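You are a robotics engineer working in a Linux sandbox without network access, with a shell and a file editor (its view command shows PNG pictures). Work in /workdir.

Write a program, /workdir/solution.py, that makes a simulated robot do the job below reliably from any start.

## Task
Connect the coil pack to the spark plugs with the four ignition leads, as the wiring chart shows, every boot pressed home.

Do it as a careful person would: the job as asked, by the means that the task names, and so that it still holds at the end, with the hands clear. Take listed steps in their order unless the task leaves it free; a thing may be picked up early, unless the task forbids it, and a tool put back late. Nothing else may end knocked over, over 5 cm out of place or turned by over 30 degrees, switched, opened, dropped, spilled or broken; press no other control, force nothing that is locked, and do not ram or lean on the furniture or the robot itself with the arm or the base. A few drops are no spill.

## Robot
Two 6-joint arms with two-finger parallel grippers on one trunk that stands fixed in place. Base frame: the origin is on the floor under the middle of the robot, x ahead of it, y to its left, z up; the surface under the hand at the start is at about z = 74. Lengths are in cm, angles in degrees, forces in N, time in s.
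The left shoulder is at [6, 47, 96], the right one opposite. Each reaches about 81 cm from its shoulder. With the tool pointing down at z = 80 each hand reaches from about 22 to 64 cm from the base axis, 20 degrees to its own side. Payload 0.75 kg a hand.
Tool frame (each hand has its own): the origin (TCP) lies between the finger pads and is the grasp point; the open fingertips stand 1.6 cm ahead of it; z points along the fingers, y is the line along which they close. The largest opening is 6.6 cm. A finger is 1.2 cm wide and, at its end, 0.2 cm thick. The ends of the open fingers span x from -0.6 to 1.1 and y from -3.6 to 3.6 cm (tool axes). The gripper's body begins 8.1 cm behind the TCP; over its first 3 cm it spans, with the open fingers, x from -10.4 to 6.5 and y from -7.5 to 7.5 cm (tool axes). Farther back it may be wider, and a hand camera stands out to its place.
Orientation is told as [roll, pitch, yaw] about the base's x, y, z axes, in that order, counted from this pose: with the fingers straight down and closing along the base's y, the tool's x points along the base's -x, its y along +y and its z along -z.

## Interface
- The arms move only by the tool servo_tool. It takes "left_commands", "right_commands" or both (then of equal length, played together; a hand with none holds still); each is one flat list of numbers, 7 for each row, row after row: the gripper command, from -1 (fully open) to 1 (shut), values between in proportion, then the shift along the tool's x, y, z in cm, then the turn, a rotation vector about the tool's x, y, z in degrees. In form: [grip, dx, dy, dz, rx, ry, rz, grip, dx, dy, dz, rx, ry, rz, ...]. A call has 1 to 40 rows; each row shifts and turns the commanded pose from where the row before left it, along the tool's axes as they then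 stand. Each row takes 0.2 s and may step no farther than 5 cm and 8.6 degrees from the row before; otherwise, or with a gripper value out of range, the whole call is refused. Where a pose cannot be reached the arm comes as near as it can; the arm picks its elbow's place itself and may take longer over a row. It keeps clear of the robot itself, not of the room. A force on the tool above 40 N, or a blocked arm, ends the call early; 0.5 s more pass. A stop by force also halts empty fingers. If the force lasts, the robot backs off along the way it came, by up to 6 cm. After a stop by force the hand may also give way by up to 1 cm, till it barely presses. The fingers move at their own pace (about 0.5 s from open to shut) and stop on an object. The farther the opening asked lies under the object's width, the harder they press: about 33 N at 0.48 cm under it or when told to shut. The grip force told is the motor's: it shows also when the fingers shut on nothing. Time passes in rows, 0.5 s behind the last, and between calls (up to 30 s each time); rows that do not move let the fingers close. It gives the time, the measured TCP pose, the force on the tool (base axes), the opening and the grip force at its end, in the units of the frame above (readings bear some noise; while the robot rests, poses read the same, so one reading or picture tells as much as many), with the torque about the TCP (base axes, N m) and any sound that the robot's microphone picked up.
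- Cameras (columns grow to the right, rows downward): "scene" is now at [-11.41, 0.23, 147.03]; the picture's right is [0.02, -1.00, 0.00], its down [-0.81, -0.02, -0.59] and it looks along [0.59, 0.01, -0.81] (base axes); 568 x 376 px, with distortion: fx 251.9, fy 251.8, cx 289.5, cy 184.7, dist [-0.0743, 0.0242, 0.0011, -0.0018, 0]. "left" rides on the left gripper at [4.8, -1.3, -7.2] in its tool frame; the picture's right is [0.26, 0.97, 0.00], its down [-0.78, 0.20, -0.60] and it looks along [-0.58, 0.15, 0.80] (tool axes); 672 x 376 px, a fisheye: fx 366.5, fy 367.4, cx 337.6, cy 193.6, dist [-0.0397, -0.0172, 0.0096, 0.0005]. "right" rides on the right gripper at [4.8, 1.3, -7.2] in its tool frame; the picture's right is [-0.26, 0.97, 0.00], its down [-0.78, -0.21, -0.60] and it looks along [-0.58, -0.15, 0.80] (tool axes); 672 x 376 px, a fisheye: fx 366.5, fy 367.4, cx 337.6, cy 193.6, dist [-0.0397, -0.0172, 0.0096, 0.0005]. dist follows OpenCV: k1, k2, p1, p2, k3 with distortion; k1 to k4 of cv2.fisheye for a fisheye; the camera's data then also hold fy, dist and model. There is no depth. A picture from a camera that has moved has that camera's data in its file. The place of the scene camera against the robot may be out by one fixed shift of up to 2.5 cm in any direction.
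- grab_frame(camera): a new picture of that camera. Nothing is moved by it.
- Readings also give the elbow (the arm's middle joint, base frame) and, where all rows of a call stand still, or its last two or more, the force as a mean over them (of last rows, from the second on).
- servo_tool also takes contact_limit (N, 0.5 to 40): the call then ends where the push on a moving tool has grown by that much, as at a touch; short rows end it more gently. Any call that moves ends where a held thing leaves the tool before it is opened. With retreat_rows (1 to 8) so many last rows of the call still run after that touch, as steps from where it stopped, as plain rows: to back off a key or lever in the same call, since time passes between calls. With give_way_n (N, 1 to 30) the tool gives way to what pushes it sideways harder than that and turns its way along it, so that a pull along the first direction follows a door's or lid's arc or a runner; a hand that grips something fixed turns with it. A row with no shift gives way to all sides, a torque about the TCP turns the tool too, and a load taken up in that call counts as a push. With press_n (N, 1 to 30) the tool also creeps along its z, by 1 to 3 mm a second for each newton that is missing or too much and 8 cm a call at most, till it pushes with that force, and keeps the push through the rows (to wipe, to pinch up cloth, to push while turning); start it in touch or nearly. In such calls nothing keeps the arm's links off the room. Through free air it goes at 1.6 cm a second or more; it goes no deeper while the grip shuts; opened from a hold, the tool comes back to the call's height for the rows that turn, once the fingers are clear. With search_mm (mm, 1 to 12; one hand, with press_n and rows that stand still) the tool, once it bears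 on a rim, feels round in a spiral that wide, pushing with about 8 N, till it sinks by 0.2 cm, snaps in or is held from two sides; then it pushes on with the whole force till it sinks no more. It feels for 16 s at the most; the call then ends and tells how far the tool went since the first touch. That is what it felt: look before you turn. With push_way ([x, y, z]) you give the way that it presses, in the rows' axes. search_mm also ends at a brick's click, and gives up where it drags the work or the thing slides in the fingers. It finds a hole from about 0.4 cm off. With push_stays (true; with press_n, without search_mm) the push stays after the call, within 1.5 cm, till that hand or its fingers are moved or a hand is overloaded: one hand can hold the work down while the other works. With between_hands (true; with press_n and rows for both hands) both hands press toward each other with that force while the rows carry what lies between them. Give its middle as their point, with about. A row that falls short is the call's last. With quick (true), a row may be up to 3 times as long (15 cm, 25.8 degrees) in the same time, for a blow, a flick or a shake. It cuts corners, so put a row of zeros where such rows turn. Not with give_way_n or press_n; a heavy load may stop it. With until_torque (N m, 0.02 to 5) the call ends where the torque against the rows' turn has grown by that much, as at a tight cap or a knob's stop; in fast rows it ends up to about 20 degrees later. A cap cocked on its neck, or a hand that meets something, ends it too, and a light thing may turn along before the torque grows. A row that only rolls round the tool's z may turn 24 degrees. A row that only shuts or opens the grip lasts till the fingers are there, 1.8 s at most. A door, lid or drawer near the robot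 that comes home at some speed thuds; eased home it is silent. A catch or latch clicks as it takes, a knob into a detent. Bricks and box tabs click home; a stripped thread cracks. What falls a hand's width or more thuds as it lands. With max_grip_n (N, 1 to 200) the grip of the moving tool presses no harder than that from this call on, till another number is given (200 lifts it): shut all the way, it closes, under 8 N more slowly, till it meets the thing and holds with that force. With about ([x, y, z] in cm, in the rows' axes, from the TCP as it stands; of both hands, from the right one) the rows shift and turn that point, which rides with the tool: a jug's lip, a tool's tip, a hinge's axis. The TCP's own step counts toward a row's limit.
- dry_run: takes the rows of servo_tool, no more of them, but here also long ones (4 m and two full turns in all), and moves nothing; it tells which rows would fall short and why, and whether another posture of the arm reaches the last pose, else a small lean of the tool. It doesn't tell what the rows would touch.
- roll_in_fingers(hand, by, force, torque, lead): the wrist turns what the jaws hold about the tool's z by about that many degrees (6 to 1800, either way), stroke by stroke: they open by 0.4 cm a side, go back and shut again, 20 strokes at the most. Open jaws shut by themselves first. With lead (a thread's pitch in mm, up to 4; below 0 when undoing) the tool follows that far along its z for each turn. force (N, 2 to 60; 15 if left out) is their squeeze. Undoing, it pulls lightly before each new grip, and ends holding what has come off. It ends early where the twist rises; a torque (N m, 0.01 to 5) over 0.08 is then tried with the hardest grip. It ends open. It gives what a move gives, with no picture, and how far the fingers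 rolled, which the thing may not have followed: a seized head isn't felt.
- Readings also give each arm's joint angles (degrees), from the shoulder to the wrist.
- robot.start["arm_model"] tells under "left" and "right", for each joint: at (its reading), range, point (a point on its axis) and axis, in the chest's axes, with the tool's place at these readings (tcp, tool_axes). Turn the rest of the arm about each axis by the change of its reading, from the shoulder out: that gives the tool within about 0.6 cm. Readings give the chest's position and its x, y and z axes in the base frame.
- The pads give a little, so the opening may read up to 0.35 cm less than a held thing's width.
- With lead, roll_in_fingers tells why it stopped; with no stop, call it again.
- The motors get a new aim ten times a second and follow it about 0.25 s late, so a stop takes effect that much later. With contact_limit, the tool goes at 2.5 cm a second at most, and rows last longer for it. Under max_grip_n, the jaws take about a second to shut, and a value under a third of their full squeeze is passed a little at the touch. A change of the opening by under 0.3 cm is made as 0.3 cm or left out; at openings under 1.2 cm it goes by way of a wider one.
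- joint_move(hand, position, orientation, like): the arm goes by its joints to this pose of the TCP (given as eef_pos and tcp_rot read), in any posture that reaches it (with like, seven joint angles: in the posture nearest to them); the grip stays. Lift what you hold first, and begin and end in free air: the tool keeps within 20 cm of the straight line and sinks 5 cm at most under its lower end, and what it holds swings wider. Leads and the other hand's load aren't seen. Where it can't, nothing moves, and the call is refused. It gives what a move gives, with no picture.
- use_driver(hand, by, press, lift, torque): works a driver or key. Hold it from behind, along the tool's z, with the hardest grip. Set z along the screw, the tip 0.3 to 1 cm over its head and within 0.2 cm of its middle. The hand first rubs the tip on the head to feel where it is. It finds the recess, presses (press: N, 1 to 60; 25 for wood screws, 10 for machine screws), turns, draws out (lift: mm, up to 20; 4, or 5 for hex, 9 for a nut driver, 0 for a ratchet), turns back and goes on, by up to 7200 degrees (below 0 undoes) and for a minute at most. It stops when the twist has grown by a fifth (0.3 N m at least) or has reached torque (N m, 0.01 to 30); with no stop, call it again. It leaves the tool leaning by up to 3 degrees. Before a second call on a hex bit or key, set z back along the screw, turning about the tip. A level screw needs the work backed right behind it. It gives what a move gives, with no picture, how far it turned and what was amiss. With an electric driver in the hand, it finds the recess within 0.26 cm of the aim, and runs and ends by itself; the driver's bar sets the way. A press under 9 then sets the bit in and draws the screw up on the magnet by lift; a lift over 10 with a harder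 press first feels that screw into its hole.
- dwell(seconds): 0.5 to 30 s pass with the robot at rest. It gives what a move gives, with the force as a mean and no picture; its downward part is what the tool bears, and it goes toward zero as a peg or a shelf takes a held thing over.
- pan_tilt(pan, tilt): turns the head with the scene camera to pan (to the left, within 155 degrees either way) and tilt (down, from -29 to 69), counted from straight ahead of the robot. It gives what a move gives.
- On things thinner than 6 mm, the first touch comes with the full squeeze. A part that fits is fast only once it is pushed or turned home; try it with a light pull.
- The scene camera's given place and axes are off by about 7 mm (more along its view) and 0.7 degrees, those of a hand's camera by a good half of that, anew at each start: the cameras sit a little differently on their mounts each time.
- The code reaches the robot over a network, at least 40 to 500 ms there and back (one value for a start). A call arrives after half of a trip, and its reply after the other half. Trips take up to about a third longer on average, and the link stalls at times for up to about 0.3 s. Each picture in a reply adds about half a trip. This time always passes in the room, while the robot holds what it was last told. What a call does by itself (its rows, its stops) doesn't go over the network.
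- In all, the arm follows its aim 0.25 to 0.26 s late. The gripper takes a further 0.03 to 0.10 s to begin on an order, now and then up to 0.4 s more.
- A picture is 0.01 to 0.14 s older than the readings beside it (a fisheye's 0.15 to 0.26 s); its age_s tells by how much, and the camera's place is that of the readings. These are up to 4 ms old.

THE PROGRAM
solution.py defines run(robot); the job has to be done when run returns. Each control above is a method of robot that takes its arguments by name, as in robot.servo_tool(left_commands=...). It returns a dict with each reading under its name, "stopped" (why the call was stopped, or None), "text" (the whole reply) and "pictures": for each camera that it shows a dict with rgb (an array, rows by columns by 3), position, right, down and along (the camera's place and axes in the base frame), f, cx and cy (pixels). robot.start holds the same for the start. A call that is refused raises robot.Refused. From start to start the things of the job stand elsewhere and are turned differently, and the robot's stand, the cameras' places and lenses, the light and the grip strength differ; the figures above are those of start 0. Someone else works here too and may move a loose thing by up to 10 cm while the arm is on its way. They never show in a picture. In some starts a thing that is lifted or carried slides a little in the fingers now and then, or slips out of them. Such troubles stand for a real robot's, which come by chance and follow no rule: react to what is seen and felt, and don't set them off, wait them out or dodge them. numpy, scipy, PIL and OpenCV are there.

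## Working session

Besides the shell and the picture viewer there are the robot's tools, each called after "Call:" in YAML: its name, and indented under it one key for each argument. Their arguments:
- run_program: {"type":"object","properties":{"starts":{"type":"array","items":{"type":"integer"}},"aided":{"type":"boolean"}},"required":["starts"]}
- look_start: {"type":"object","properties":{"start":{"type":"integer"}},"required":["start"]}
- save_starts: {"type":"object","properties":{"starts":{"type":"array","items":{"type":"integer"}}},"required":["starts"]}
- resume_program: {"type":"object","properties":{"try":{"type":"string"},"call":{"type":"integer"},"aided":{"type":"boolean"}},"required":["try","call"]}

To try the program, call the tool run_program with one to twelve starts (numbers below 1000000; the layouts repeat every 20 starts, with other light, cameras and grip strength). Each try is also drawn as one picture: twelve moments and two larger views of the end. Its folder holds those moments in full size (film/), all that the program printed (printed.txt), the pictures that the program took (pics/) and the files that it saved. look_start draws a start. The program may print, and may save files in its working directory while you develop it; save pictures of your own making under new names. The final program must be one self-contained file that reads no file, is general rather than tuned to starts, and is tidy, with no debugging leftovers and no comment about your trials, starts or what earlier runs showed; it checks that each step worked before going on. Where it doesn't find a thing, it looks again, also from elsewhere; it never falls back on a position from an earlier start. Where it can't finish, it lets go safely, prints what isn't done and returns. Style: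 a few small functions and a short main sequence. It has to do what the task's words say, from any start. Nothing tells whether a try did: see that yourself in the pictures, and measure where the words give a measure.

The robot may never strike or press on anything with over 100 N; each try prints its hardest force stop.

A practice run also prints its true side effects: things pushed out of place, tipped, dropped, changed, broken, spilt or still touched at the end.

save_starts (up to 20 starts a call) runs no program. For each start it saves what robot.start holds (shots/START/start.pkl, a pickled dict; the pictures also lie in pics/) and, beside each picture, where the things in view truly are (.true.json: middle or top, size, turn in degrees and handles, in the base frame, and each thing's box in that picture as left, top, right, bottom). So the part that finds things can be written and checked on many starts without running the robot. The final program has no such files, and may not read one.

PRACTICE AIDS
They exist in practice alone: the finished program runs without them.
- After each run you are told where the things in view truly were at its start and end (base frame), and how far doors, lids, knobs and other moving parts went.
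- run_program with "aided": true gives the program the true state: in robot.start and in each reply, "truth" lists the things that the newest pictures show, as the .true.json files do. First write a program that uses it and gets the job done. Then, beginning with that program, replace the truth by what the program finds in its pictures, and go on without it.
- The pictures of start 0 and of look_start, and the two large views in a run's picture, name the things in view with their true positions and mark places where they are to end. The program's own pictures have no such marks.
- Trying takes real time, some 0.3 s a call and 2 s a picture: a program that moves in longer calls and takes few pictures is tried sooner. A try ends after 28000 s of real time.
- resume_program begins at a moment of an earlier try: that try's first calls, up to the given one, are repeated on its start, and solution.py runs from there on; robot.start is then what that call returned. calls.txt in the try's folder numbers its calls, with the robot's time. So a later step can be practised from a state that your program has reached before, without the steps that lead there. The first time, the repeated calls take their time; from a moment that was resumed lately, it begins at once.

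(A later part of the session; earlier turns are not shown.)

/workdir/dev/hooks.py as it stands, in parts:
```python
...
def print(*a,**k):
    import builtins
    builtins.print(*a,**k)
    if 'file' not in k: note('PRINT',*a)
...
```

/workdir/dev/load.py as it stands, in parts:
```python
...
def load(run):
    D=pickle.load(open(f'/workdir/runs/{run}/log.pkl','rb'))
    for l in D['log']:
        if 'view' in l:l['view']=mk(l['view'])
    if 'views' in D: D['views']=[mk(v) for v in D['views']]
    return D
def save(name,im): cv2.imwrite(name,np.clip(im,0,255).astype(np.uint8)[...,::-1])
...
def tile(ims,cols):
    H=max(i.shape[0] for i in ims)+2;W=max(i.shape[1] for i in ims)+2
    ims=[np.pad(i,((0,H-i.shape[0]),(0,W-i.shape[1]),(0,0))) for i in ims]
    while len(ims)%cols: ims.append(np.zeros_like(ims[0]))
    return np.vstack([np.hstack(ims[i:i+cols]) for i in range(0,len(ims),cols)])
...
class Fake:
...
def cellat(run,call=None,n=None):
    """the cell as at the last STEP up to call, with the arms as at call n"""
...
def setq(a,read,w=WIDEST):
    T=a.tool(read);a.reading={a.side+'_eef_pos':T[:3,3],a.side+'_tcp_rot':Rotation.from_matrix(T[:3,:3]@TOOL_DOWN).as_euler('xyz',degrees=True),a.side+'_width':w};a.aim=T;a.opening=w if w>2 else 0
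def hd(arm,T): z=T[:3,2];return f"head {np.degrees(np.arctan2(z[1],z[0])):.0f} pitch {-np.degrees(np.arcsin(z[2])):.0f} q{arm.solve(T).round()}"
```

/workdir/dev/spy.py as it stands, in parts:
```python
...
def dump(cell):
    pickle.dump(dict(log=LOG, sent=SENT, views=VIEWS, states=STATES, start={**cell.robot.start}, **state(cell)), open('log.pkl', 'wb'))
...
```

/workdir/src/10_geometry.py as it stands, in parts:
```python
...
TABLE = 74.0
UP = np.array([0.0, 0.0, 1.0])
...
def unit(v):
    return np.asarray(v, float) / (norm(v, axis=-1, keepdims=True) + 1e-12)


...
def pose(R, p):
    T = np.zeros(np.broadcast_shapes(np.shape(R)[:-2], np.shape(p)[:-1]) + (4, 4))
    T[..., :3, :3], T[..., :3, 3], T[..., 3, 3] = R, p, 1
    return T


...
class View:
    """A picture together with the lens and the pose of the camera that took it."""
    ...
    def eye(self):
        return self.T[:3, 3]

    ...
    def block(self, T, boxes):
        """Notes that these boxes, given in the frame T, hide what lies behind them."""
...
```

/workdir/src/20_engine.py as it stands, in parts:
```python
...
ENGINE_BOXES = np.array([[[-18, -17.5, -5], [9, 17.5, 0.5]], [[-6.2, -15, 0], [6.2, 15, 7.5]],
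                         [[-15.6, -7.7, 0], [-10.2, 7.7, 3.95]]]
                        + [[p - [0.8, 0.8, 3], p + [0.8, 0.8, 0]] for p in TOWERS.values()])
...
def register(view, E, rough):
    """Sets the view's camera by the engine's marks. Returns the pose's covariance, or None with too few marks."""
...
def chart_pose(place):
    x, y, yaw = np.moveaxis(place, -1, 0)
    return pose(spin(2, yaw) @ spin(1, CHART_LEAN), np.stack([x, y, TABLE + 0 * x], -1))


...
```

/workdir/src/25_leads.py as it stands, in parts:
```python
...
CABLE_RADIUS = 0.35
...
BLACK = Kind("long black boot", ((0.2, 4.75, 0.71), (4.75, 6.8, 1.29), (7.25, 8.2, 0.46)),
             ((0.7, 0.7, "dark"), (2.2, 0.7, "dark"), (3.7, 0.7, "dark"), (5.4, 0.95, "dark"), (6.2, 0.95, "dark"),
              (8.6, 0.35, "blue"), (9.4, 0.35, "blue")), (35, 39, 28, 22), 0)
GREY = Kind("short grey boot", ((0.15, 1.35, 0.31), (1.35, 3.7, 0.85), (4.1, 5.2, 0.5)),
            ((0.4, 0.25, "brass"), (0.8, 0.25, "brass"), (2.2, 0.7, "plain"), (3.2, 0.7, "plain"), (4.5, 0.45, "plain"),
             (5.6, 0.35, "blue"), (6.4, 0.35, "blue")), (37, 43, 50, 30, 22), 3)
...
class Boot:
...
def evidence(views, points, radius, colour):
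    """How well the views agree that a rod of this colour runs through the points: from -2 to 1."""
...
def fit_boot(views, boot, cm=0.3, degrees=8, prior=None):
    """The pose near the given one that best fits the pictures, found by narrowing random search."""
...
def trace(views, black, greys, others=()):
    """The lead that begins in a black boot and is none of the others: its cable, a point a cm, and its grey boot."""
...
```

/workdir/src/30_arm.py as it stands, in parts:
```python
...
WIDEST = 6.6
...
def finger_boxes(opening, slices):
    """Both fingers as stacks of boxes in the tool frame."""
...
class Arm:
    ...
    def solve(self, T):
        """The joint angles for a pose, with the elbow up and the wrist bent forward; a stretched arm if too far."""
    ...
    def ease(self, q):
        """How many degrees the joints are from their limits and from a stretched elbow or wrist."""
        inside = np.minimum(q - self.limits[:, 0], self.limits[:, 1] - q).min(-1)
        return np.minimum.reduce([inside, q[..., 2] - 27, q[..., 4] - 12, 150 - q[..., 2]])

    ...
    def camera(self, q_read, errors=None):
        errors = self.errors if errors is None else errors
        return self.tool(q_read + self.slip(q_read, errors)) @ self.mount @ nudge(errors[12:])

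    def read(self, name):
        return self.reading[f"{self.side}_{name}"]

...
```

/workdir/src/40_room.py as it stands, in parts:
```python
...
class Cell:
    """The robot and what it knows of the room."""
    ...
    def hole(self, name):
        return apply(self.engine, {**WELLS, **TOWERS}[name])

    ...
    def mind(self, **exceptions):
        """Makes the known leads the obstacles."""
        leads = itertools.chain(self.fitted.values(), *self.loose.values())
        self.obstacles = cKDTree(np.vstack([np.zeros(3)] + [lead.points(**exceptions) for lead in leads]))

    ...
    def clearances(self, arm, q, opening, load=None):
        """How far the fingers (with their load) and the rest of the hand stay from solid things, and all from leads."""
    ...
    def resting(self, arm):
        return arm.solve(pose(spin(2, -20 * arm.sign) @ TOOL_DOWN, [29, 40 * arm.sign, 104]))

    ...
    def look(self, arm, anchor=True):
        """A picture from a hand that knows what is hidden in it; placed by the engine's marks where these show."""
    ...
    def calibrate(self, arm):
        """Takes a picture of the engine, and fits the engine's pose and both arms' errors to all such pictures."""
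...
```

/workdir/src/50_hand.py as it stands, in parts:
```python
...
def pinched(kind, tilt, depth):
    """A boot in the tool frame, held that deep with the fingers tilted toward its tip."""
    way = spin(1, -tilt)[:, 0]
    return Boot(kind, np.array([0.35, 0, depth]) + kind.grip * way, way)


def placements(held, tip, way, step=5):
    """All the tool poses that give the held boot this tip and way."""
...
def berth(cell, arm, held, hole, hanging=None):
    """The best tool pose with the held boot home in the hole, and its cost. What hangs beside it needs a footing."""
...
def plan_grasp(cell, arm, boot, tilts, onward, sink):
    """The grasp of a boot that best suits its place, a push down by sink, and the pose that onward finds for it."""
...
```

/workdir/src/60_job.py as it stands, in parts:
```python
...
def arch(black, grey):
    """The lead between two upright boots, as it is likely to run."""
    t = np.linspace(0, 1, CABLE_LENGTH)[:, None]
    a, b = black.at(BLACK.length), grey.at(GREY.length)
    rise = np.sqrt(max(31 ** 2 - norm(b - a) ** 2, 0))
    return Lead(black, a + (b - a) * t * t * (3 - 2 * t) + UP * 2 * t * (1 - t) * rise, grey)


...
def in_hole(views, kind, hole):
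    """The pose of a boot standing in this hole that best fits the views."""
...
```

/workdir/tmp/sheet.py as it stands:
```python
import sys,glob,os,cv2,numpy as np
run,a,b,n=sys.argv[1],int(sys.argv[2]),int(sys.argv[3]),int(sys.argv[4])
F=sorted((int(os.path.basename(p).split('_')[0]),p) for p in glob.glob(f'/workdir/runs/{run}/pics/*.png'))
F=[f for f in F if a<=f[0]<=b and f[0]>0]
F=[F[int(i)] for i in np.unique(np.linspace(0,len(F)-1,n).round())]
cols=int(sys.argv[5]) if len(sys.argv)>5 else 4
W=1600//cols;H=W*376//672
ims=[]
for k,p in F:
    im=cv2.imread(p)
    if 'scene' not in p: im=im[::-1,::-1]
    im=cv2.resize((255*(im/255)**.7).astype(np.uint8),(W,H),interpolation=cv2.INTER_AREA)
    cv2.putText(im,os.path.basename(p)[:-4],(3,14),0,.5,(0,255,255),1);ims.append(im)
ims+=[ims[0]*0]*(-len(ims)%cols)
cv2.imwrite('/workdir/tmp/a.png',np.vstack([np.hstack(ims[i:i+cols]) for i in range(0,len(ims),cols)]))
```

View /workdir/tmp/a.png

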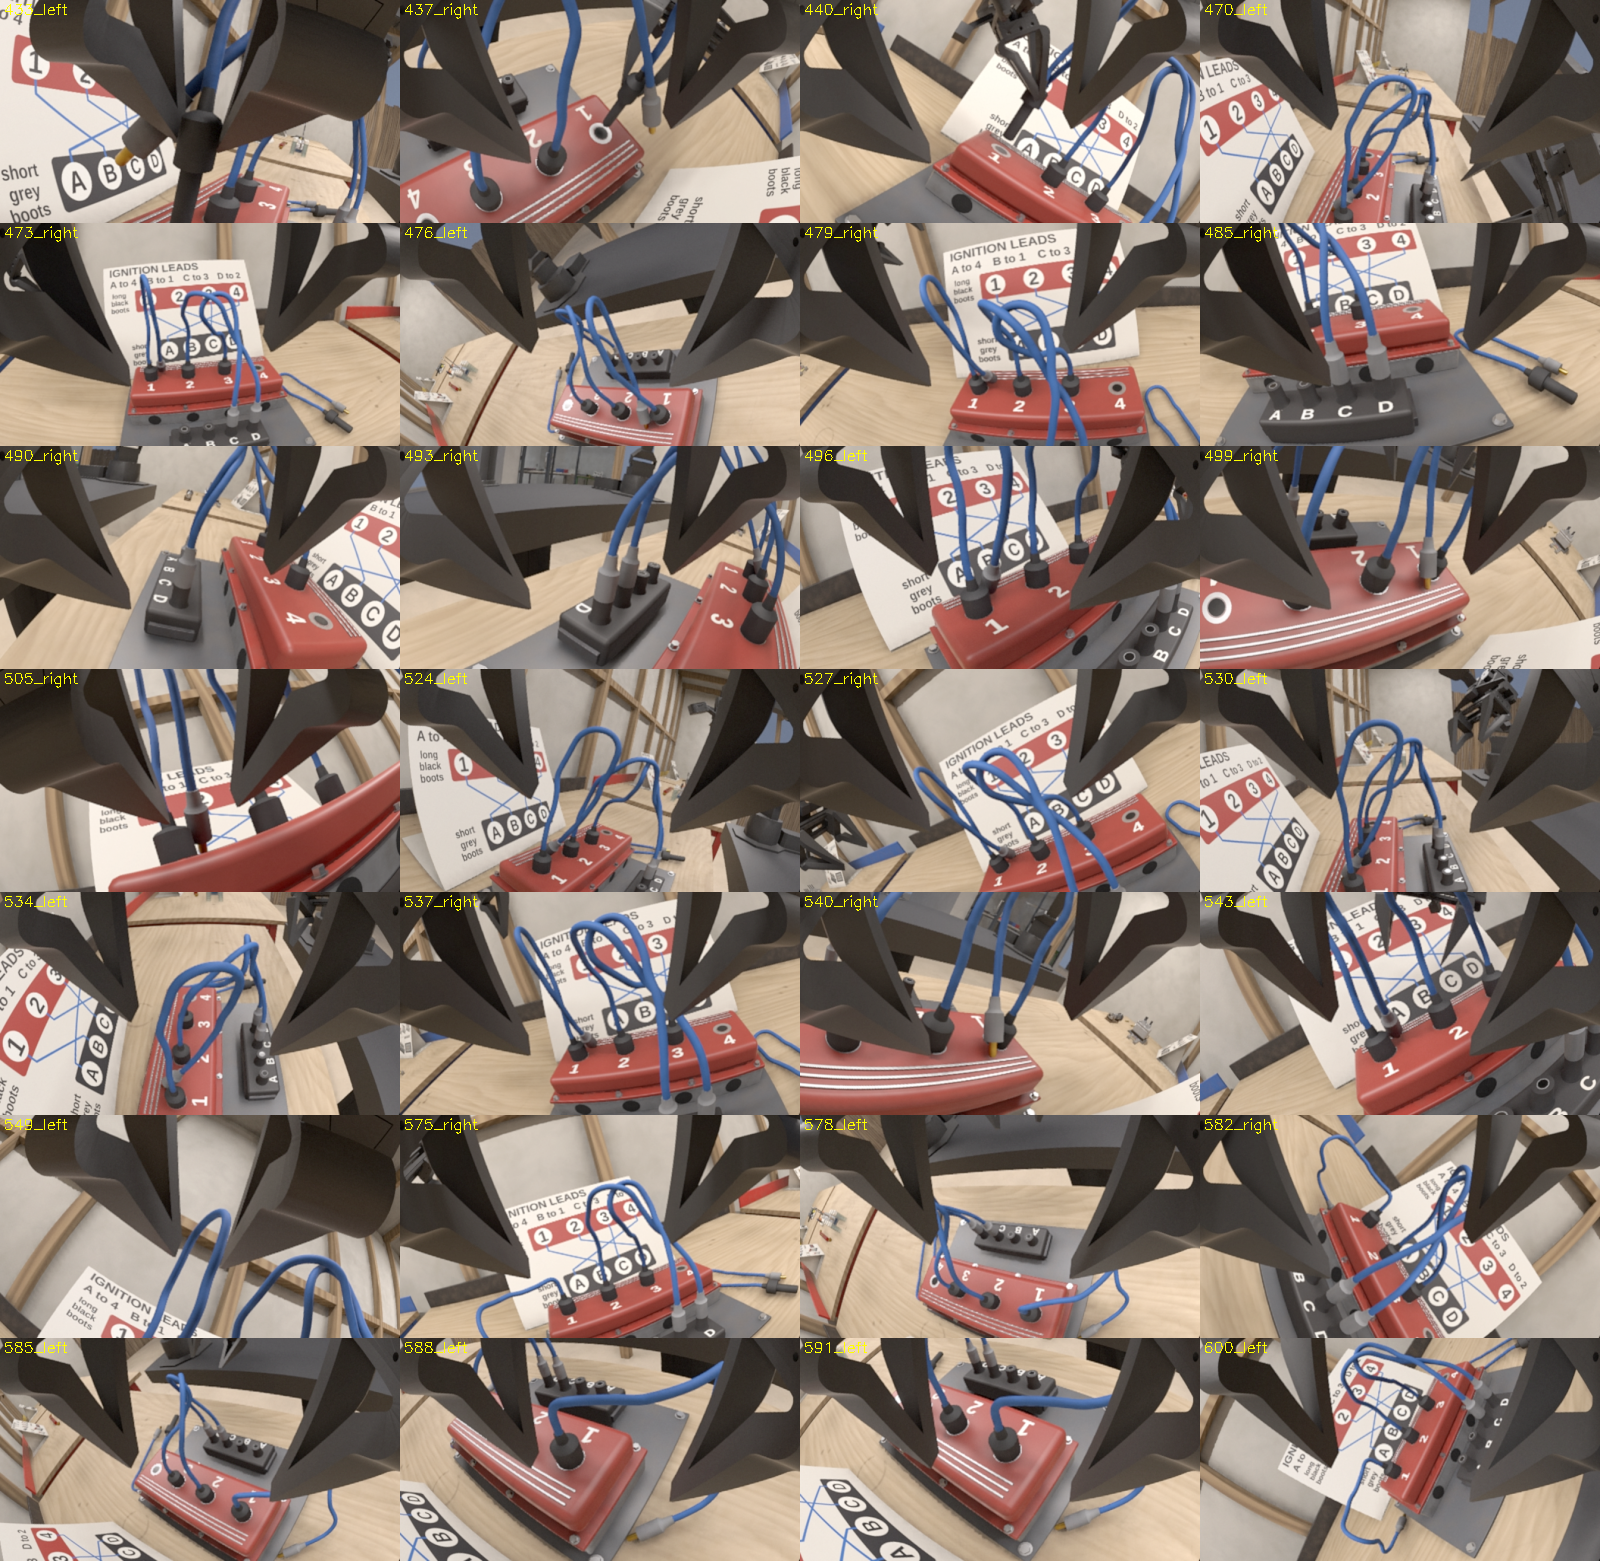

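```bash
cd /workdir && python tmp/sheet.py 066_start102 600 945 32; sed -n '596,945p' runs/066_start102/calls.txt | grep -v 'servo_tool\|grab_frame' | tr '\n' ';'
```

```text
596 1320.7 s joint_move;661 1463.4 s joint_move;705 1576.3 s joint_move;741 1682.6 s joint_move;742 1683.5 s joint_move;743 1684.5 s joint_move;744 1685.5 s joint_move;797 1812.7 s joint_move;844 1924.7 s joint_move;933 2144.2 s joint_move;
```

View /workdir/tmp/a.png

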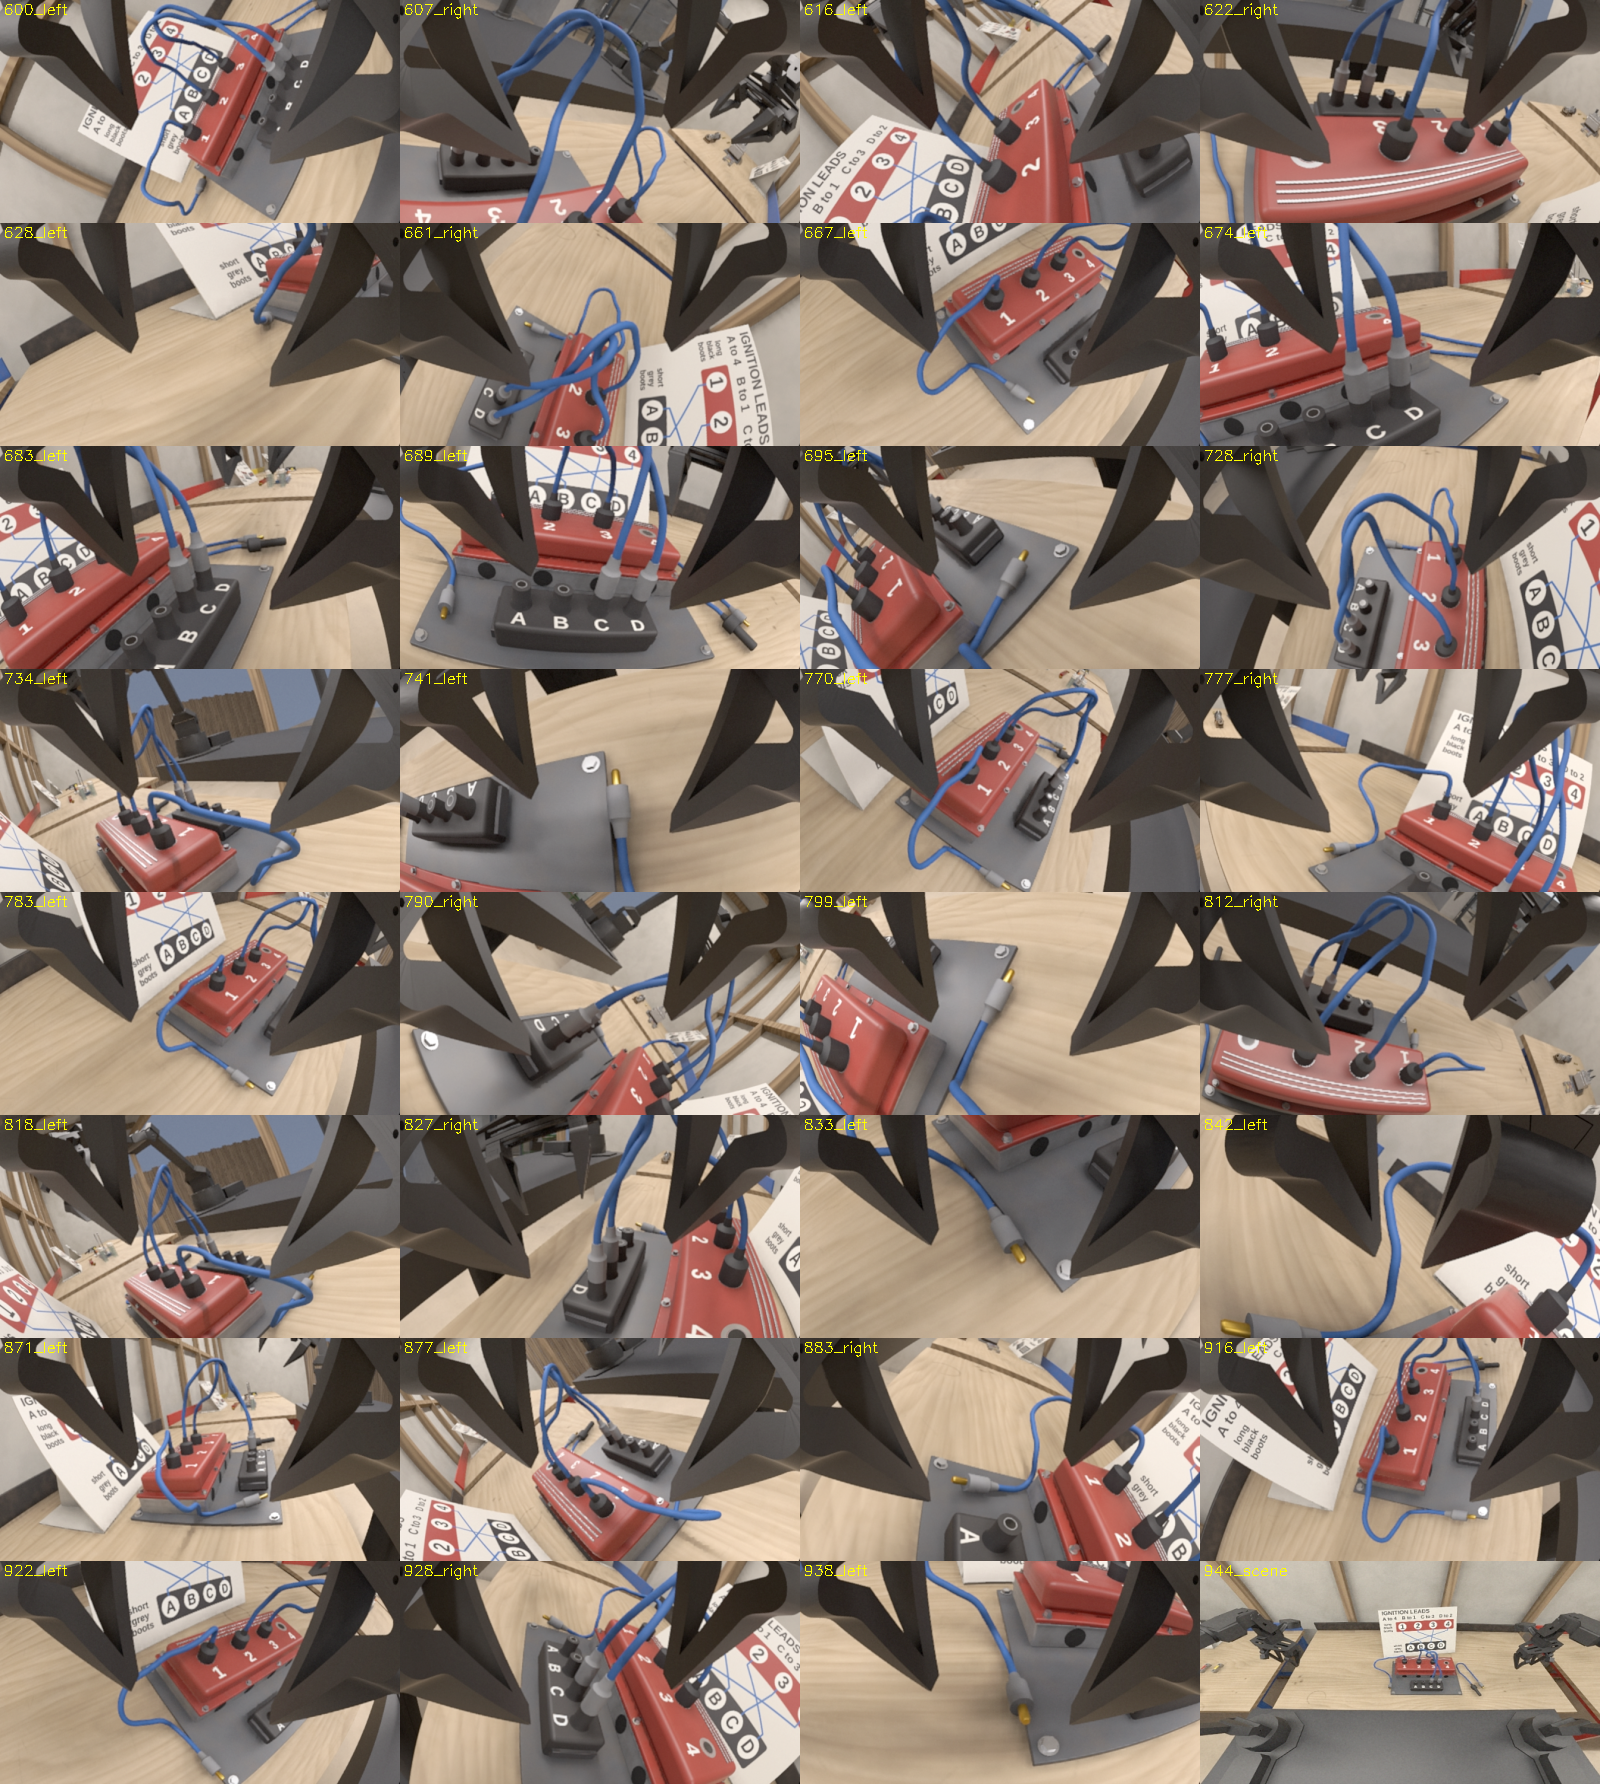

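```bash
cd /workdir && cat > tmp/t102.py <<'EOF'
exec(open('dev/load.py').read())
R=[r for r in sorted(os.listdir('runs')) if os.path.exists(f'runs/{r}/log.pkl') and 'start51' in r][-1]
cell,D=cellat(R,10**6)
def setup(ex,ey,done='23',grey=(35.8,7.7,75.1),way=(-1,0,0),well='1'):
    cell.engine=pose(np.eye(3),[ex,ey,TABLE]);cell.chart=chart_pose(np.array([ex+15,ey+1,5.]))
    cell.loose={a:[] for a in cell.arms};cell.mishaps=[];cell.fitted={}
    for w in done: cell.fitted[w]=arch(Boot(BLACK,cell.hole(w)-BLACK.depth*UP,-UP),Boot(GREY,cell.hole(cell.wiring[w])-GREY.depth*UP,-UP))
    for a in cell.arms: a.errors=np.zeros(18);setq(a,cell.resting(a))
    cell.mind()
if __name__=='__main__':
  for ex,ey in ((48,-10),(43,-10),(53,-10),(48,-5),(48,0),(48,10)):
    setup(ex,ey)
    print(ex,ey)
    for a in cell.arms:
        out=[]
        for tilt in GREY.tilts:
            T,c=berth(cell,a,pinched(GREY,tilt,0.7),cell.hole('B'))
            out.append(f"{tilt}: {c:.1f} "+(hd(a,T).split(' q')[0] if np.isfinite(c) else ''))
        print('  ',a.side,out)
EOF
python tmp/t102.py; grep -h "engine" runs/0[3-6]*/notes.txt | cut -c1-200 | sed 's/.*engine/engine/' | awk '{print $1,$2,$3,$4}' | sort | uniq | head -50
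```

```text
48 -10
   left ['37: 0.2 head -90 pitch 37', '43: 0.2 head -90 pitch 43', '50: 0.1 head -85 pitch 50', '30: 0.2 head -85 pitch 30', '22: 0.5 head -45 pitch 22']
   right ['37: 0.6 head -30 pitch 37', '43: 0.6 head -45 pitch 43', '50: 0.3 head -50 pitch 50', '30: 0.5 head -25 pitch 30', '22: 2.1 head -35 pitch 22']
43 -10
   left ['37: 0.2 head -90 pitch 37', '43: 0.2 head -95 pitch 43', '50: 0.1 head -90 pitch 50', '30: 0.2 head -90 pitch 30', '22: 0.6 head -90 pitch 22']
   right ['37: 0.6 head -45 pitch 37', '43: 0.4 head -50 pitch 43', '50: 0.2 head -55 pitch 50', '30: 5.8 head -50 pitch 30', '22: inf ']
53 -10
   left ['37: 0.2 head -85 pitch 37', '43: 0.2 head -85 pitch 43', '50: 0.1 head -80 pitch 50', '30: 0.2 head -85 pitch 30', '22: 0.3 head -75 pitch 22']
   right ['37: 0.6 head -30 pitch 37', '43: 0.6 head -30 pitch 43', '50: 0.5 head -40 pitch 50', '30: 0.5 head -25 pitch 30', '22: 0.6 head -20 pitch 22']
48 -5
   left ['37: 0.2 head -85 pitch 37', '43: 0.2 head -90 pitch 43', '50: 0.1 head -90 pitch 50', '30: 0.2 head -85 pitch 30', '22: 0.6 head -85 pitch 22']
   right ['37: 0.8 head -20 pitch 37', '43: 0.8 head -25 pitch 43', '50: 0.9 head -35 pitch 50', '30: 0.8 head -15 pitch 30', '22: 7.2 head -30 pitch 22']
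48 0
   left ['37: 0.2 head -80 pitch 37', '43: 0.2 head -85 pitch 43', '50: 0.1 head -85 pitch 50', '30: 0.2 head -85 pitch 30', '22: 0.6 head -90 pitch 22']
   right ['37: 1.3 head -10 pitch 37', '43: 1.4 head -10 pitch 43', '50: 1.7 head -15 pitch 50', '30: 1.3 head -5 pitch 30', '22: 32.1 head 30 pitch 22']
48 10
   left ['37: 0.2 head -75 pitch 37', '43: 0.2 head -75 pitch 43', '50: 0.1 head -80 pitch 50', '30: 0.2 head -85 pitch 30', '22: 0.6 head -100 pitch 22']
   right ['37: 8.8 head 10 pitch 37', '43: 11.1 head 10 pitch 43', '50: 26.5 head 15 pitch 50', '30: 16.3 head 15 pitch 30', '22: 32.9 head 30 pitch 22']
engine [43.01 4.54] chart
engine [43.2 0.41] chart
engine [43.22 5.53] chart
engine [43.39 0.23] chart
engine [43.45 0.32] chart
engine [44.01 -4.75] chart
engine [44.02 -4.64] chart
engine [48.01 -5.52] chart
engine [48.1 -5.47] chart
engine [48.16 -4.65] chart
engine [48.17 4.97] chart
engine [48.19 4.96] chart
engine [48.39 0.52] chart
engine [52.7 0.17] chart
engine [53.04 -4.75] chart
engine [53.05 0.28] chart
engine [53.35 0.38] chart
engine [53.5 -5.48] chart
```

```bash
cd /workdir && cat runs/066_start102/pics/667_left.json | head -c 900; echo; ls runs/066_start102/pics | grep png | sed 's/.png//' | sort -n | awk -F_ '$1>=560 && $1<=945' | tr '\n' ' '; ls runs/066_start102/film
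```

```text
{"position": [36.29, 12.53, 106.51], "right": [0.5898, 0.7927, -0.1541], "down": [0.7525, -0.4703, 0.461], "along": [0.293, -0.388, -0.8739], "f": 366.5, "cx": 337.6, "cy": 193.6, "fy": 367.4, "dist": [-0.0397, -0.0172, 0.0096, 0.0005], "model": "fisheye", "age_s": 0.226}
572_left 575_right 578_left 582_right 585_left 588_left 591_left 600_left 603_left 607_right 610_left 613_right 616_left 619_right 622_right 625_left 628_left 634_left 658_left 661_right 664_right 667_left 670_right 674_left 677_right 680_left 683_left 686_right 689_left 692_left 695_left 701_left 725_left 728_right 731_left 734_left 737_left 741_left 744_left 749_left 770_left 773_right 777_right 780_right 783_left 786_right 790_right 793_left 796_left 799_left 809_left 812_right 815_left 818_left 821_left 824_left 827_right 830_right 833_left 836_left 842_left 865_left 868_right 871_left 874_right 877_left 880_right 883_right 889_left 913_right 916_left 919_right 922_left 925_left 928_right 932_right 935_left 938_left 941_left 944_scene 00_0s.png
01_75s.png
02_174s.png
03_352s.png
04_659s.png
05_890s.png
06_1100s.png
07_1516s.png
08_2019s.png
09_2486s.png
10_2906s.png
11_3247s.png
```

```bash
cd /workdir && cat > dev/clean.py <<'EOF'
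import json
def cleanviews(run,a,b,cell,E):
    F=sorted((int(os.path.basename(p).split('_')[0]),p) for p in glob.glob(f'/workdir/runs/{run}/pics/*.png'))
    out=[]
    for k,p in F:
        if a<=k<=b and 'scene' not in p:
            d=json.load(open(p[:-4]+'.json'));d['rgb']=cv2.imread(p)[...,::-1];v=View(d);v.k=d['dist'];v.n=k
            arm=cell.arms['right' in p];raw=v.T.copy();v.block(raw@inv(arm.mount),finger_boxes(WIDEST,20))
            ok=register(v,E,True) is not None
            v.block(E,ENGINE_BOXES);v.ok=ok;v.side=arm.side;v.raw=raw;out.append(v)
    return out
EOF
cat > tmp/t102b.py <<'EOF'
__name__='x'
exec(open('tmp/t102.py').read());exec(open('dev/clean.py').read())
setup(48,-10)
V=cleanviews('066_start102',int(sys.argv[1]),int(sys.argv[2]),cell,cell.engine)
print([(v.n,v.ok) for v in V]);V=[v for v in V if v.ok]
traced=[];cell.fitted={}
for w in '231':
    black=in_hole(V,BLACK,cell.hole(w));t=cell.wiring[w]
    grey=in_hole(V,GREY,cell.hole(t)) if w!='1' else None
    print(w,black.score,black.tip-cell.hole(w),grey and (grey.score,grey.tip-cell.hole(t)))
    lead=trace(V,black,[grey] if grey else [],traced);traced.append(lead)
    print('  grey reached',lead.grey is not None,lead.cable[-1],(evidence(V,lead.cable,CABLE_RADIUS,'blue')<.1).sum())
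    if w=='1':
        way=unit(lead.cable[-1]-lead.cable[-3])
        lead.grey=max((fit_boot(V,Boot(GREY,lead.cable[-1]+(GREY.length+on)*way,way),.4,8) for on in(-1,0,1)),key=lambda b:b.score)
        print('  loose',lead.grey.tip,lead.grey.way,lead.grey.score)
    else: lead.grey=grey
    cell.fitted[w]=lead
cell.mind()
for a in cell.arms:
    g=plan_grasp(cell,a,cell.fitted['1'].grey,None,partial(berth,hole=cell.hole('B')),0);g0=plan_grasp(cell,a,cell.fitted['1'].grey,None,None,0)
    print(a.side,g.cost,g0.cost,g0.T is not None and hd(a,g0.T))
    cell.mind(carried=cell.fitted['1'].grey)
    print([round(berth(cell,a,pinched(GREY,t,.7),cell.hole('B'))[1],1) for t in GREY.tilts]);cell.mind()
save('tmp/a.png',tile([pic(v,[l.grey for l in traced],[l.cable for l in traced]) for v in V[:6]],2))
EOF
python tmp/t102b.py 658 695
```

```text
[(658, True), (661, False), (664, False), (667, False), (670, False), (674, True), (677, True), (680, False), (683, True), (686, False), (689, True), (692, False), (695, False)]
2 0.58867998228911 [ 0.01 -0.01 -4.76] (np.float64(0.5202649492255854), array([-0.02,  0.  , -1.39]))
  grey reached True [ 35.48 -15.38  84.17] 0
3 0.3250691751954258 [ 0.01 -0.01 -4.74] (np.float64(0.5278408589594751), array([-0.02,  0.01, -1.37]))
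  grey reached True [ 35.49 -11.86  84.42] 0
1 0.5302233717959557 [ 0.01  0.01 -4.78] None
  grey reached False [51.5   3.39 74.26] 3
  loose [51.77  0.84 73.44] [ 0.3  -0.93 -0.2 ] 0.09017884907523341
left inf inf False
[np.float64(0.2), np.float64(0.2), np.float64(0.2), np.float64(0.2), np.float64(0.5)]
right inf inf False
[np.float64(0.6), np.float64(0.6), np.float64(0.3), np.float64(0.5), np.float64(2.1)]
```

```bash
cd /workdir && cat > dev/clean.py <<'EOF'
import json
class Pics:
    """a cell rebuilt from the pictures of a run of the clean build"""
    def __init__(s,run,E):
        s.run=run;s.F=dict(sorted((int(os.path.basename(p).split('_')[0]),p) for p in glob.glob(f'/workdir/runs/{run}/pics/*.png') if 'scene' not in p))
        r=Fake();r.start=pickle.load(open('/workdir/'+START,'rb')) if False else load(BASE)['start'];s.cell=cell=Cell(r);cell.engine=pose(np.eye(3),[*E,TABLE])
        cell.snapshot=s.snapshot
        for k in [k for k in s.F if k>0][:14]: s.k=k;cell.calibrate(s.arm(k))
    def arm(s,k): return s.cell.arms['right' in s.F[k]]
    def snapshot(s,arm):
        p=s.F[s.k];d=json.load(open(p[:-4]+'.json'));d['rgb']=cv2.imread(p)[...,::-1];v=View(d);v.n=s.k;v.side=arm.side
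        v.q_read=arm.solve(v.T@inv(arm.mount));setq(arm,v.q_read,s.w);v.T=arm.camera(v.q_read);v.block(arm.T,finger_boxes(s.w,20));v.tool=arm.T;return v
    w=WIDEST
    def views(s,a,b,w=WIDEST):
        out=[];s.w=w
        for k in s.F:
            if a<=k<=b: s.k=k;out.append(s.cell.look(s.arm(k)))
        for arm in s.cell.arms: setq(arm,s.cell.resting(arm))
        return out
BASE=[r for r in sorted(os.listdir('/workdir/runs')) if os.path.exists(f'/workdir/runs/{r}/log.pkl') and 'start51' in r][-1]
EOF
cat > tmp/t102b.py <<'EOF'
exec(open('dev/load.py').read());exec(open('dev/clean.py').read())
P=Pics('066_start102',(48,-10));cell=P.cell;print(cell.engine[:3,3],len(cell.sightings));cell.chart=chart_pose(np.array([63.5,-8.6,9.]));cell.wiring=dict(zip('1234','BDCA'))
for a,b in ((658,695),(725,744),(770,799),(809,836),(865,883),(913,941)):
  V=P.views(a,b);print('==',a,b)
  traced=[];cell.fitted={}
  for w in '231':
    black=in_hole(V[:5],BLACK,cell.hole(w));t=cell.wiring[w]
    grey=in_hole(V[:5],GREY,cell.hole(t)) if w!='1' else None
    print(w,'%.2f'%black.score,black.tip-cell.hole(w),grey and ('%.2f'%grey.score,grey.tip-cell.hole(t)),end=' ')
    lead=trace(V[:5],black,[grey] if grey else [],traced);traced.append(lead)
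    print('  grey reached',lead.grey is not None,lead.cable[-1],(evidence(V,lead.cable,CABLE_RADIUS,'blue')<.1).sum())
    if w=='1':
        way=unit(lead.cable[-1]-lead.cable[-3])
        lead.grey=max((fit_boot(V,Boot(GREY,lead.cable[-1]+(GREY.length+on)*way,way),.4,8) for on in(-1,0,1)),key=lambda b:b.score)
        print('  loose',lead.grey.tip,lead.grey.way,lead.grey.score)
    else: lead.grey=grey
    cell.fitted[w]=lead
  cell.mind()
  for a in cell.arms[:1]:
    g=plan_grasp(cell,a,cell.fitted['1'].grey,None,partial(berth,hole=cell.hole('B')),0);g0=plan_grasp(cell,a,cell.fitted['1'].grey,None,None,0)
    print(a.side,g.cost,g0.cost,g0.T is not None and hd(a,g0.T))
EOF
python tmp/t102b.py
```

```text
[48.13 -9.48 74.  ] 14
== 658 695
2 0.43 [ 0.03  0.01 -4.68] ('0.30', array([-0.01, -0.  , -1.53]))   grey reached True [ 35.68 -14.92  83.81] 0
3 0.49 [ 0.02 -0.01 -4.68] ('0.30', array([-0.  , -0.  , -1.43]))   grey reached True [ 35.69 -11.45  84.3 ] 0
1 0.41 [ 0.   0.  -4.7] None   grey reached False [39.35  5.1  75.27] 0
  loose [33.78  3.77 75.76] [-0.97 -0.22  0.1 ] 0.7953801905964561
left inf inf False
== 725 744
2 0.55 [ 0.02  0.   -4.67] ('0.35', array([-0.03, -0.02, -1.39]))   grey reached True [ 35.79 -14.97  83.75] 1
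3 0.52 [ 0.03 -0.01 -4.68] ('0.44', array([ 0.01,  0.  , -1.33]))   grey reached True [ 35.56 -11.44  84.17] 0
1 0.55 [-0.01 -0.01 -4.73] None   grey reached False [37.82  7.43 74.03] 0
  loose [33.04  8.4  75.41] [-0.99  0.05  0.16] 0.46382593091622265
left inf inf False
== 770 799
2 0.59 [ 0.02 -0.   -4.73] ('0.30', array([-0.01, -0.01, -1.37]))   grey reached True [ 35.68 -14.99  83.93] 0
3 0.49 [ 0.02  0.01 -4.75] ('0.44', array([-0.02, -0.01, -1.36]))   grey reached True [ 35.64 -11.38  84.04] 0
1 0.53 [ 0.01 -0.01 -4.73] None   grey reached False [38.4   7.4  74.01] 1
  loose [33.88  8.69 75.27] [-0.99  0.12  0.12] 0.7471214650443448
left inf inf False
== 809 836
2 0.53 [ 0.01  0.   -4.77] ('0.33', array([-0.04,  0.  , -1.24]))   grey reached False [ 33.68 -24.1  100.48] 1
3 0.48 [ 0.01 -0.   -4.7 ] ('0.40', array([-0.01,  0.01, -1.31]))   grey reached False [ 33.13 -25.17  99.67] 1
1 0.55 [ 0.01  0.   -4.73] None   grey reached False [37.44  7.21 74.02] 1
  loose [32.92  7.45 73.93] [-1.   -0.03 -0.01] 0.29700479994424156
left inf inf False
== 865 883
2 0.47 [ 0.01 -0.01 -4.73] ('0.39', array([-0.01, -0.  , -1.45]))   grey reached True [ 35.77 -14.86  83.9 ] 0
3 0.47 [-0.   -0.02 -4.8 ] ('0.46', array([-0.  ,  0.  , -1.36]))   grey reached True [ 35.61 -11.49  84.03] 0
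1 0.53 [ 0.   -0.   -4.75] None   grey reached False [37.61  3.76 76.27] 1
  loose [32.71  2.49 76.35] [-0.94 -0.28  0.18] 0.7893417467644339
left inf inf False
== 913 941
2 0.53 [ 0.02  0.03 -4.67] ('0.30', array([ 0.01, -0.  , -1.34]))   grey reached True [ 35.83 -14.89  83.75] 1
3 0.48 [ 0.02 -0.01 -4.65] ('0.39', array([-0.03, -0.  , -1.33]))   grey reached True [ 35.61 -11.41  84.48] 0
1 0.54 [ 0.01  0.   -4.71] None   grey reached False [38.1   7.8  75.21] 1
  loose [32.88  7.9  76.16] [-0.97  0.02  0.24] 0.804595496660774
left inf inf False
```

```bash
cd /workdir && cat > tmp/t102c.py <<'EOF'
exec(open('dev/load.py').read());exec(open('dev/clean.py').read())
P=Pics('066_start102',(48,-10));cell=P.cell;cell.chart=chart_pose(np.array([63.5,-8.6,9.]));cell.wiring=dict(zip('1234','BDCA'))
V=P.views(913,941);traced=[]
for w in '231':
    black=in_hole(V[:5],BLACK,cell.hole(w));t=cell.wiring[w]
    grey=in_hole(V[:5],GREY,cell.hole(t)) if w!='1' else None
    lead=trace(V[:5],black,[grey] if grey else [],traced);traced.append(lead)
    if w=='1':
        way=unit(lead.cable[-1]-lead.cable[-3])
        grey=max((fit_boot(V,Boot(GREY,lead.cable[-1]+(GREY.length+on)*way,way),.4,8) for on in(-1,0,1)),key=lambda b:b.score)
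    lead.grey=grey;cell.fitted[w]=lead
def pl(b): return dict(boot=b.kind is BLACK,tip=b.tip,way=b.way,score=b.score,squash=b.squash)
pickle.dump(dict(engine=cell.engine,chart=cell.chart,fitted={w:dict(lead=[pl(l.black),l.cable,pl(l.grey)]) for w,l in cell.fitted.items()}),open('tmp/s102.pkl','wb'))
boot=cell.fitted['1'].grey;cell.mind(aimed_at=boot);print(cell.fitted['1'].cable[::3].round())
for arm in cell.arms:
 print(arm.limits)
 for tilt in (37,22,10,0):
  held=pinched(GREY,tilt,.7);T=placements(held,boot.tip,boot.way,10);T=T[T[:,2,2]<-.3]
  q=arm.solve(T);c=cell.clearances(arm,q,3.1)
  for i in range(0,len(T),2): print(arm.side,tilt,hd(arm,T[i]),'ease %.0f'%arm.ease(q[i]),c[i])
EOF
python tmp/t102c.py
```

```text
[[48.  1. 85.]
 [48.  2. 88.]
 [47.  5. 87.]
 [47.  8. 86.]
 [47. 11. 86.]
 [47. 14. 85.]
 [45. 16. 83.]
 [44. 15. 81.]
 [44. 12. 79.]
 [43. 10. 77.]
 [43.  9. 75.]
 [41.  8. 74.]
 [38.  8. 75.]]
[[-168.  168.]
 [ -97.   63.]
 [   9.  171.]
 [-168.  168.]
 [ -98.  119.]
 [-168.  168.]]
left 37 head 179 pitch 39 q[ 41.  86.  11.  35. 121.  47.] ease -23 [-0.66 -1.57 -2.95]
left 37 head -161 pitch 36 q[36. 70. 47. 42. 99. 24.] ease -7 [-0.63 -1.28 -2.41]
left 37 head -146 pitch 27 q[33. 66. 61. 55. 91.  3.] ease -3 [-0.8  -2.51 -2.3 ]
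left 37 head 138 pitch 21 q[ 49.  90.  11.  13. 147.  66.] ease -28 [ 0.3  -2.11 -2.05]
left 37 head 151 pitch 32 q[ 46.  87.  11.  22. 136.  60.] ease -24 [ 0.3  -1.   -2.55]
left 37 head 169 pitch 38 q[ 43.  86.  11.  30. 126.  52.] ease -23 [-0.01 -1.94 -3.26]
left 22 head 179 pitch 54 q[43. 66. 46. 23. 96. 39.] ease -3 [-0.35 -0.97 -1.87]
left 22 head -152 pitch 49 q[38. 57. 67. 38. 79. 20.] ease 6 [-0.33  0.25 -1.6 ]
left 22 head -133 pitch 37 q[33. 55. 79. 57. 71. -3.] ease 8 [-0.66  0.19 -2.21]
left 22 head -122 pitch 21 q[ 30.  58.  86.  76.  74. -27.] ease 5 [-1.42 -3.18 -1.12]
left 22 head 125 pitch 29 q[ 53.  88.  11.  -3. 142.  55.] ease -25 [ 0.39 -1.56  1.07]
left 22 head 139 pitch 44 q[ 50.  85.  11.   8. 130.  54.] ease -22 [-0.14 -2.24 -0.39]
left 22 head 164 pitch 53 q[ 45.  75.  26.  18. 111.  47.] ease -12 [-0.58 -2.23 -2.33]
left 10 head 179 pitch 66 q[46. 56. 61. 17. 81. 39.] ease 7 [-0.24 -0.63 -0.43]
left 10 head -140 pitch 59 q[40. 49. 79. 35. 63. 21.] ease 14 [-0.28  1.55 -0.57]
left 10 head -120 pitch 44 q[35. 47. 92. 61. 56. -7.] ease 16 [-0.63  1.3  -1.68]
left 10 head -110 pitch 26 q[ 31.  51.  98.  85.  62. -35.] ease 12 [-0.93 -2.34 -0.4 ]
left 10 head 112 pitch 35 q[ 56.  86.  11. -14. 136.  48.] ease -23 [ 0.06 -3.07  0.94]
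left 10 head 126 pitch 52 q[ 53.  83.  11.  -1. 124.  50.] ease -20 [-0.41 -3.09 -1.24]
left 10 head 156 pitch 64 q[48. 63. 48. 10. 93. 45.] ease 0 [-0.52 -1.26 -0.21]
left 0 head 180 pitch 76 q[48. 50. 71. 11. 69. 42.] ease 13 [-0.15  1.74 -1.51]
left 0 head -124 pitch 66 q[43. 43. 88. 32. 50. 23.] ease 20 [-0.2   2.71 -1.77]
left 0 head -107 pitch 48 q[ 37.  42. 100.  66.  43. -12.] ease 21 [-0.57  2.06 -2.03]
left 0 head -99 pitch 29 q[ 33.  47. 107.  97.  54. -44.] ease 16 [-0.73 -1.72 -0.25]
left 0 head 94 pitch 20 q[ 62.  90.  11. -38. 141.  36.] ease -27 [-0.06 -2.5   2.18]
left 0 head 100 pitch 39 q[ 59.  86.  11. -21. 131.  45.] ease -23 [-0.19 -3.28  0.36]
left 0 head 112 pitch 57 q[ 55.  77.  22.  -8. 113.  50.] ease -14 [-0.9  -1.09 -1.83]
left 0 head 143 pitch 73 q[51. 56. 60.  4. 81. 47.] ease 7 [-0.44  1.08 -1.11]
[[-168.  168.]
 [ -97.   63.]
 [   9.  171.]
 [-168.  168.]
 [ -98.  119.]
 [-168.  168.]]
right 37 head 179 pitch 39 q[ 50.  85.  11.  41. 115.  58.] ease -22 [-0.6  -3.28 -0.57]
right 37 head -161 pitch 36 q[ 53.  85.  11.  35. 127.  68.] ease -22 [ 0.36 -2.47  0.73]
right 37 head -146 pitch 27 q[ 55.  87.  11.  30. 140.  78.] ease -24 [ 1.04 -0.86  1.26]
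right 37 head 138 pitch 21 q[43. 91. 11. 69. 90. 24.] ease -28 [-1.49 -3.72 -3.54]
right 37 head 151 pitch 32 q[46. 87. 11. 56. 98. 40.] ease -24 [-0.24 -3.49 -1.82]
right 37 head 169 pitch 38 q[ 48.  85.  11.  46. 109.  53.] ease -22 [-1.21 -3.03 -0.62]
right 22 head 179 pitch 54 q[ 52.  82.  11.  29. 108.  57.] ease -19 [-0.48 -3.2  -0.2 ]
right 22 head -152 pitch 49 q[ 55.  83.  11.  21. 122.  63.] ease -20 [ 0.31 -1.93  2.23]
right 22 head -133 pitch 37 q[ 58.  85.  11.  13. 136.  67.] ease -22 [ 0.96 -0.91  2.26]
right 22 head -122 pitch 21 q[ 61.  88.  11.   4. 150.  68.] ease -31 [ 1.97 -0.93  3.35]
right 22 head 125 pitch 29 q[45. 72. 46. 67. 68. 11.] ease -9 [-1.15 -3.69 -2.06]
right 22 head 139 pitch 44 q[47. 85. 11. 46. 87. 42.] ease -22 [-0.91 -3.2  -1.97]
right 22 head 164 pitch 53 q[ 51.  82.  11.  34. 101.  53.] ease -19 [-0.2  -3.6  -1.08]
right 10 head 179 pitch 66 q[ 55.  80.  11.  20. 102.  58.] ease -17 [-0.07 -0.47 -0.45]
right 10 head -140 pitch 59 q[ 58.  81.  11.  10. 117.  61.] ease -18 [ 0.07 -1.53  2.  ]
right 10 head -120 pitch 44 q[ 61.  84.  11.   1. 132.  61.] ease -21 [ 0.79 -0.31  3.38]
right 10 head -110 pitch 26 q[ 63.  87.  11. -11. 145.  57.] ease -26 [1.83 0.19 3.65]
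right 10 head 112 pitch 35 q[47. 62. 64. 71. 52.  4.] ease 1 [-1.07 -3.65 -1.62]
right 10 head 126 pitch 52 q[50. 68. 41. 41. 67. 36.] ease -5 [-0.98 -3.21 -2.09]
right 10 head 156 pitch 64 q[53. 81. 11. 25. 94. 55.] ease -18 [-0.41 -1.15 -1.67]
right 0 head 180 pitch 76 q[57. 79. 11. 12. 97. 59.] ease -16 [-0.11  1.78 -0.29]
right 0 head -124 pitch 66 q[ 61.  80.  11.   2. 113.  59.] ease -17 [-0.43  0.37  2.8 ]
right 0 head -107 pitch 48 q[ 63.  83.  11.  -8. 127.  57.] ease -20 [0.52 0.6  3.65]
right 0 head -99 pitch 29 q[ 66.  86.  11. -22. 141.  49.] ease -23 [1.63 0.47 3.65]
right 0 head 94 pitch 20 q[ 48.  60.  82. 115.  48. -39.] ease 3 [-1.9  -3.59 -2.61]
right 0 head 100 pitch 39 q[50. 56. 74. 75. 39. -1.] ease 7 [-0.96 -3.32 -0.86]
right 0 head 112 pitch 57 q[52. 60. 55. 36. 52. 38.] ease 3 [-0.9  -1.09 -1.83]
right 0 head 143 pitch 73 q[56. 80. 11. 17. 88. 58.] ease -17 [-0.42  1.1  -0.72]
```

```bash
cd /workdir && for f in $(grep -l MOVE_END runs/*/notes.txt); do echo "== $f $(grep -m1 -o 'engine.*chart' $f)"; awk '/STEP/{step=$0} /inspected/{last=$0; if(p){print "   -> " $0; p=0}} /MOVE_END/{print "  from " last; p=1} /PRINT/{if(p)print "     " $0} /took/{if(p)print "     " $0}' $f | sed -E 's/t[0-9]+ c[0-9]+//; s/\[black [^>]*->//; s/ +/ /g' | cut -c1-150; done | tail -70
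```

```text
== runs/035_start13/notes.txt engine [48.17  4.97] chart
 from #668 inspected 1 125 None n37 top105]
 #671 PRINT Setback: the piece of cable is no longer where it was
 -> #700 inspected 1 133 None n37 top99]
 from #776 inspected 1 155 grey [70.5 -9.5 92.2] [ 0.33 -0.79 0.51] s0.33 n37 top92]
 #779 PRINT Setback: the piece of cable is no longer where it was
 -> #829 inspected 1 170 None n37 top90]
 from #829 inspected 1 170 None n37 top90]
 #832 PRINT Setback: the piece of cable is no longer where it was
 -> #876 inspected 1 183 None n37 top99]
== runs/035_start4/notes.txt engine [53.04 -4.75] chart
 from #908 inspected 4 189 None n37 top95]
 #911 PRINT Setback: the piece of cable is no longer where it was
 -> #987 inspected 4 212 None n37 top95]
== runs/058_start38/notes.txt engine [48.16 -4.65] chart
 from #752 inspected 4 133 grey [ 50.2 -12.5 81.7] [ 0.56 0.22 -0.8 ] s0.52 n37 top100]
 #755 PRINT Setback: the piece of cable is no longer where it was
 -> #795 inspected 4 144 grey [ 50.1 -12.4 81.7] [ 0.55 0.24 -0.8 ] s0.45 n37 top100]
 from #931 inspected 4 171 grey [ 50.2 -12.4 81.6] [ 0.57 0.23 -0.79] s0.44 n37 top100]
 #944 took [-0.29 -0.22 1.05] w 0.53 28.2
 -> #982 inspected 4 182 grey [ 46.2 -22. 74.1] [ 0.62 0.14 -0.78] s0.61 n37 top94]
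== runs/061_start38/notes.txt 
 from 
 #592 took [-0.09 0.14 -0.07] w 0.53 27.9
 -> #621 inspected 4 8 None n37 top90]
 from #649 inspected 4 15 grey [ 50.3 -20.1 74.8] [ 0.87 0.25 -0.43] s0.51 n37 top90]
 #664 took [-0.03 0.1 -0.09] w 0.49 28.1
 -> #694 inspected 4 23 grey [ 37.4 -12.9 73.4] [-0.22 0.77 -0.6 ] s0.44 n37 top89]
```

Call:
save_starts:
  starts: [102]

```text
shots/102: start.pkl, pics/000_scene.true.json, pics/000_right.true.json, pics/000_left.true.json
```

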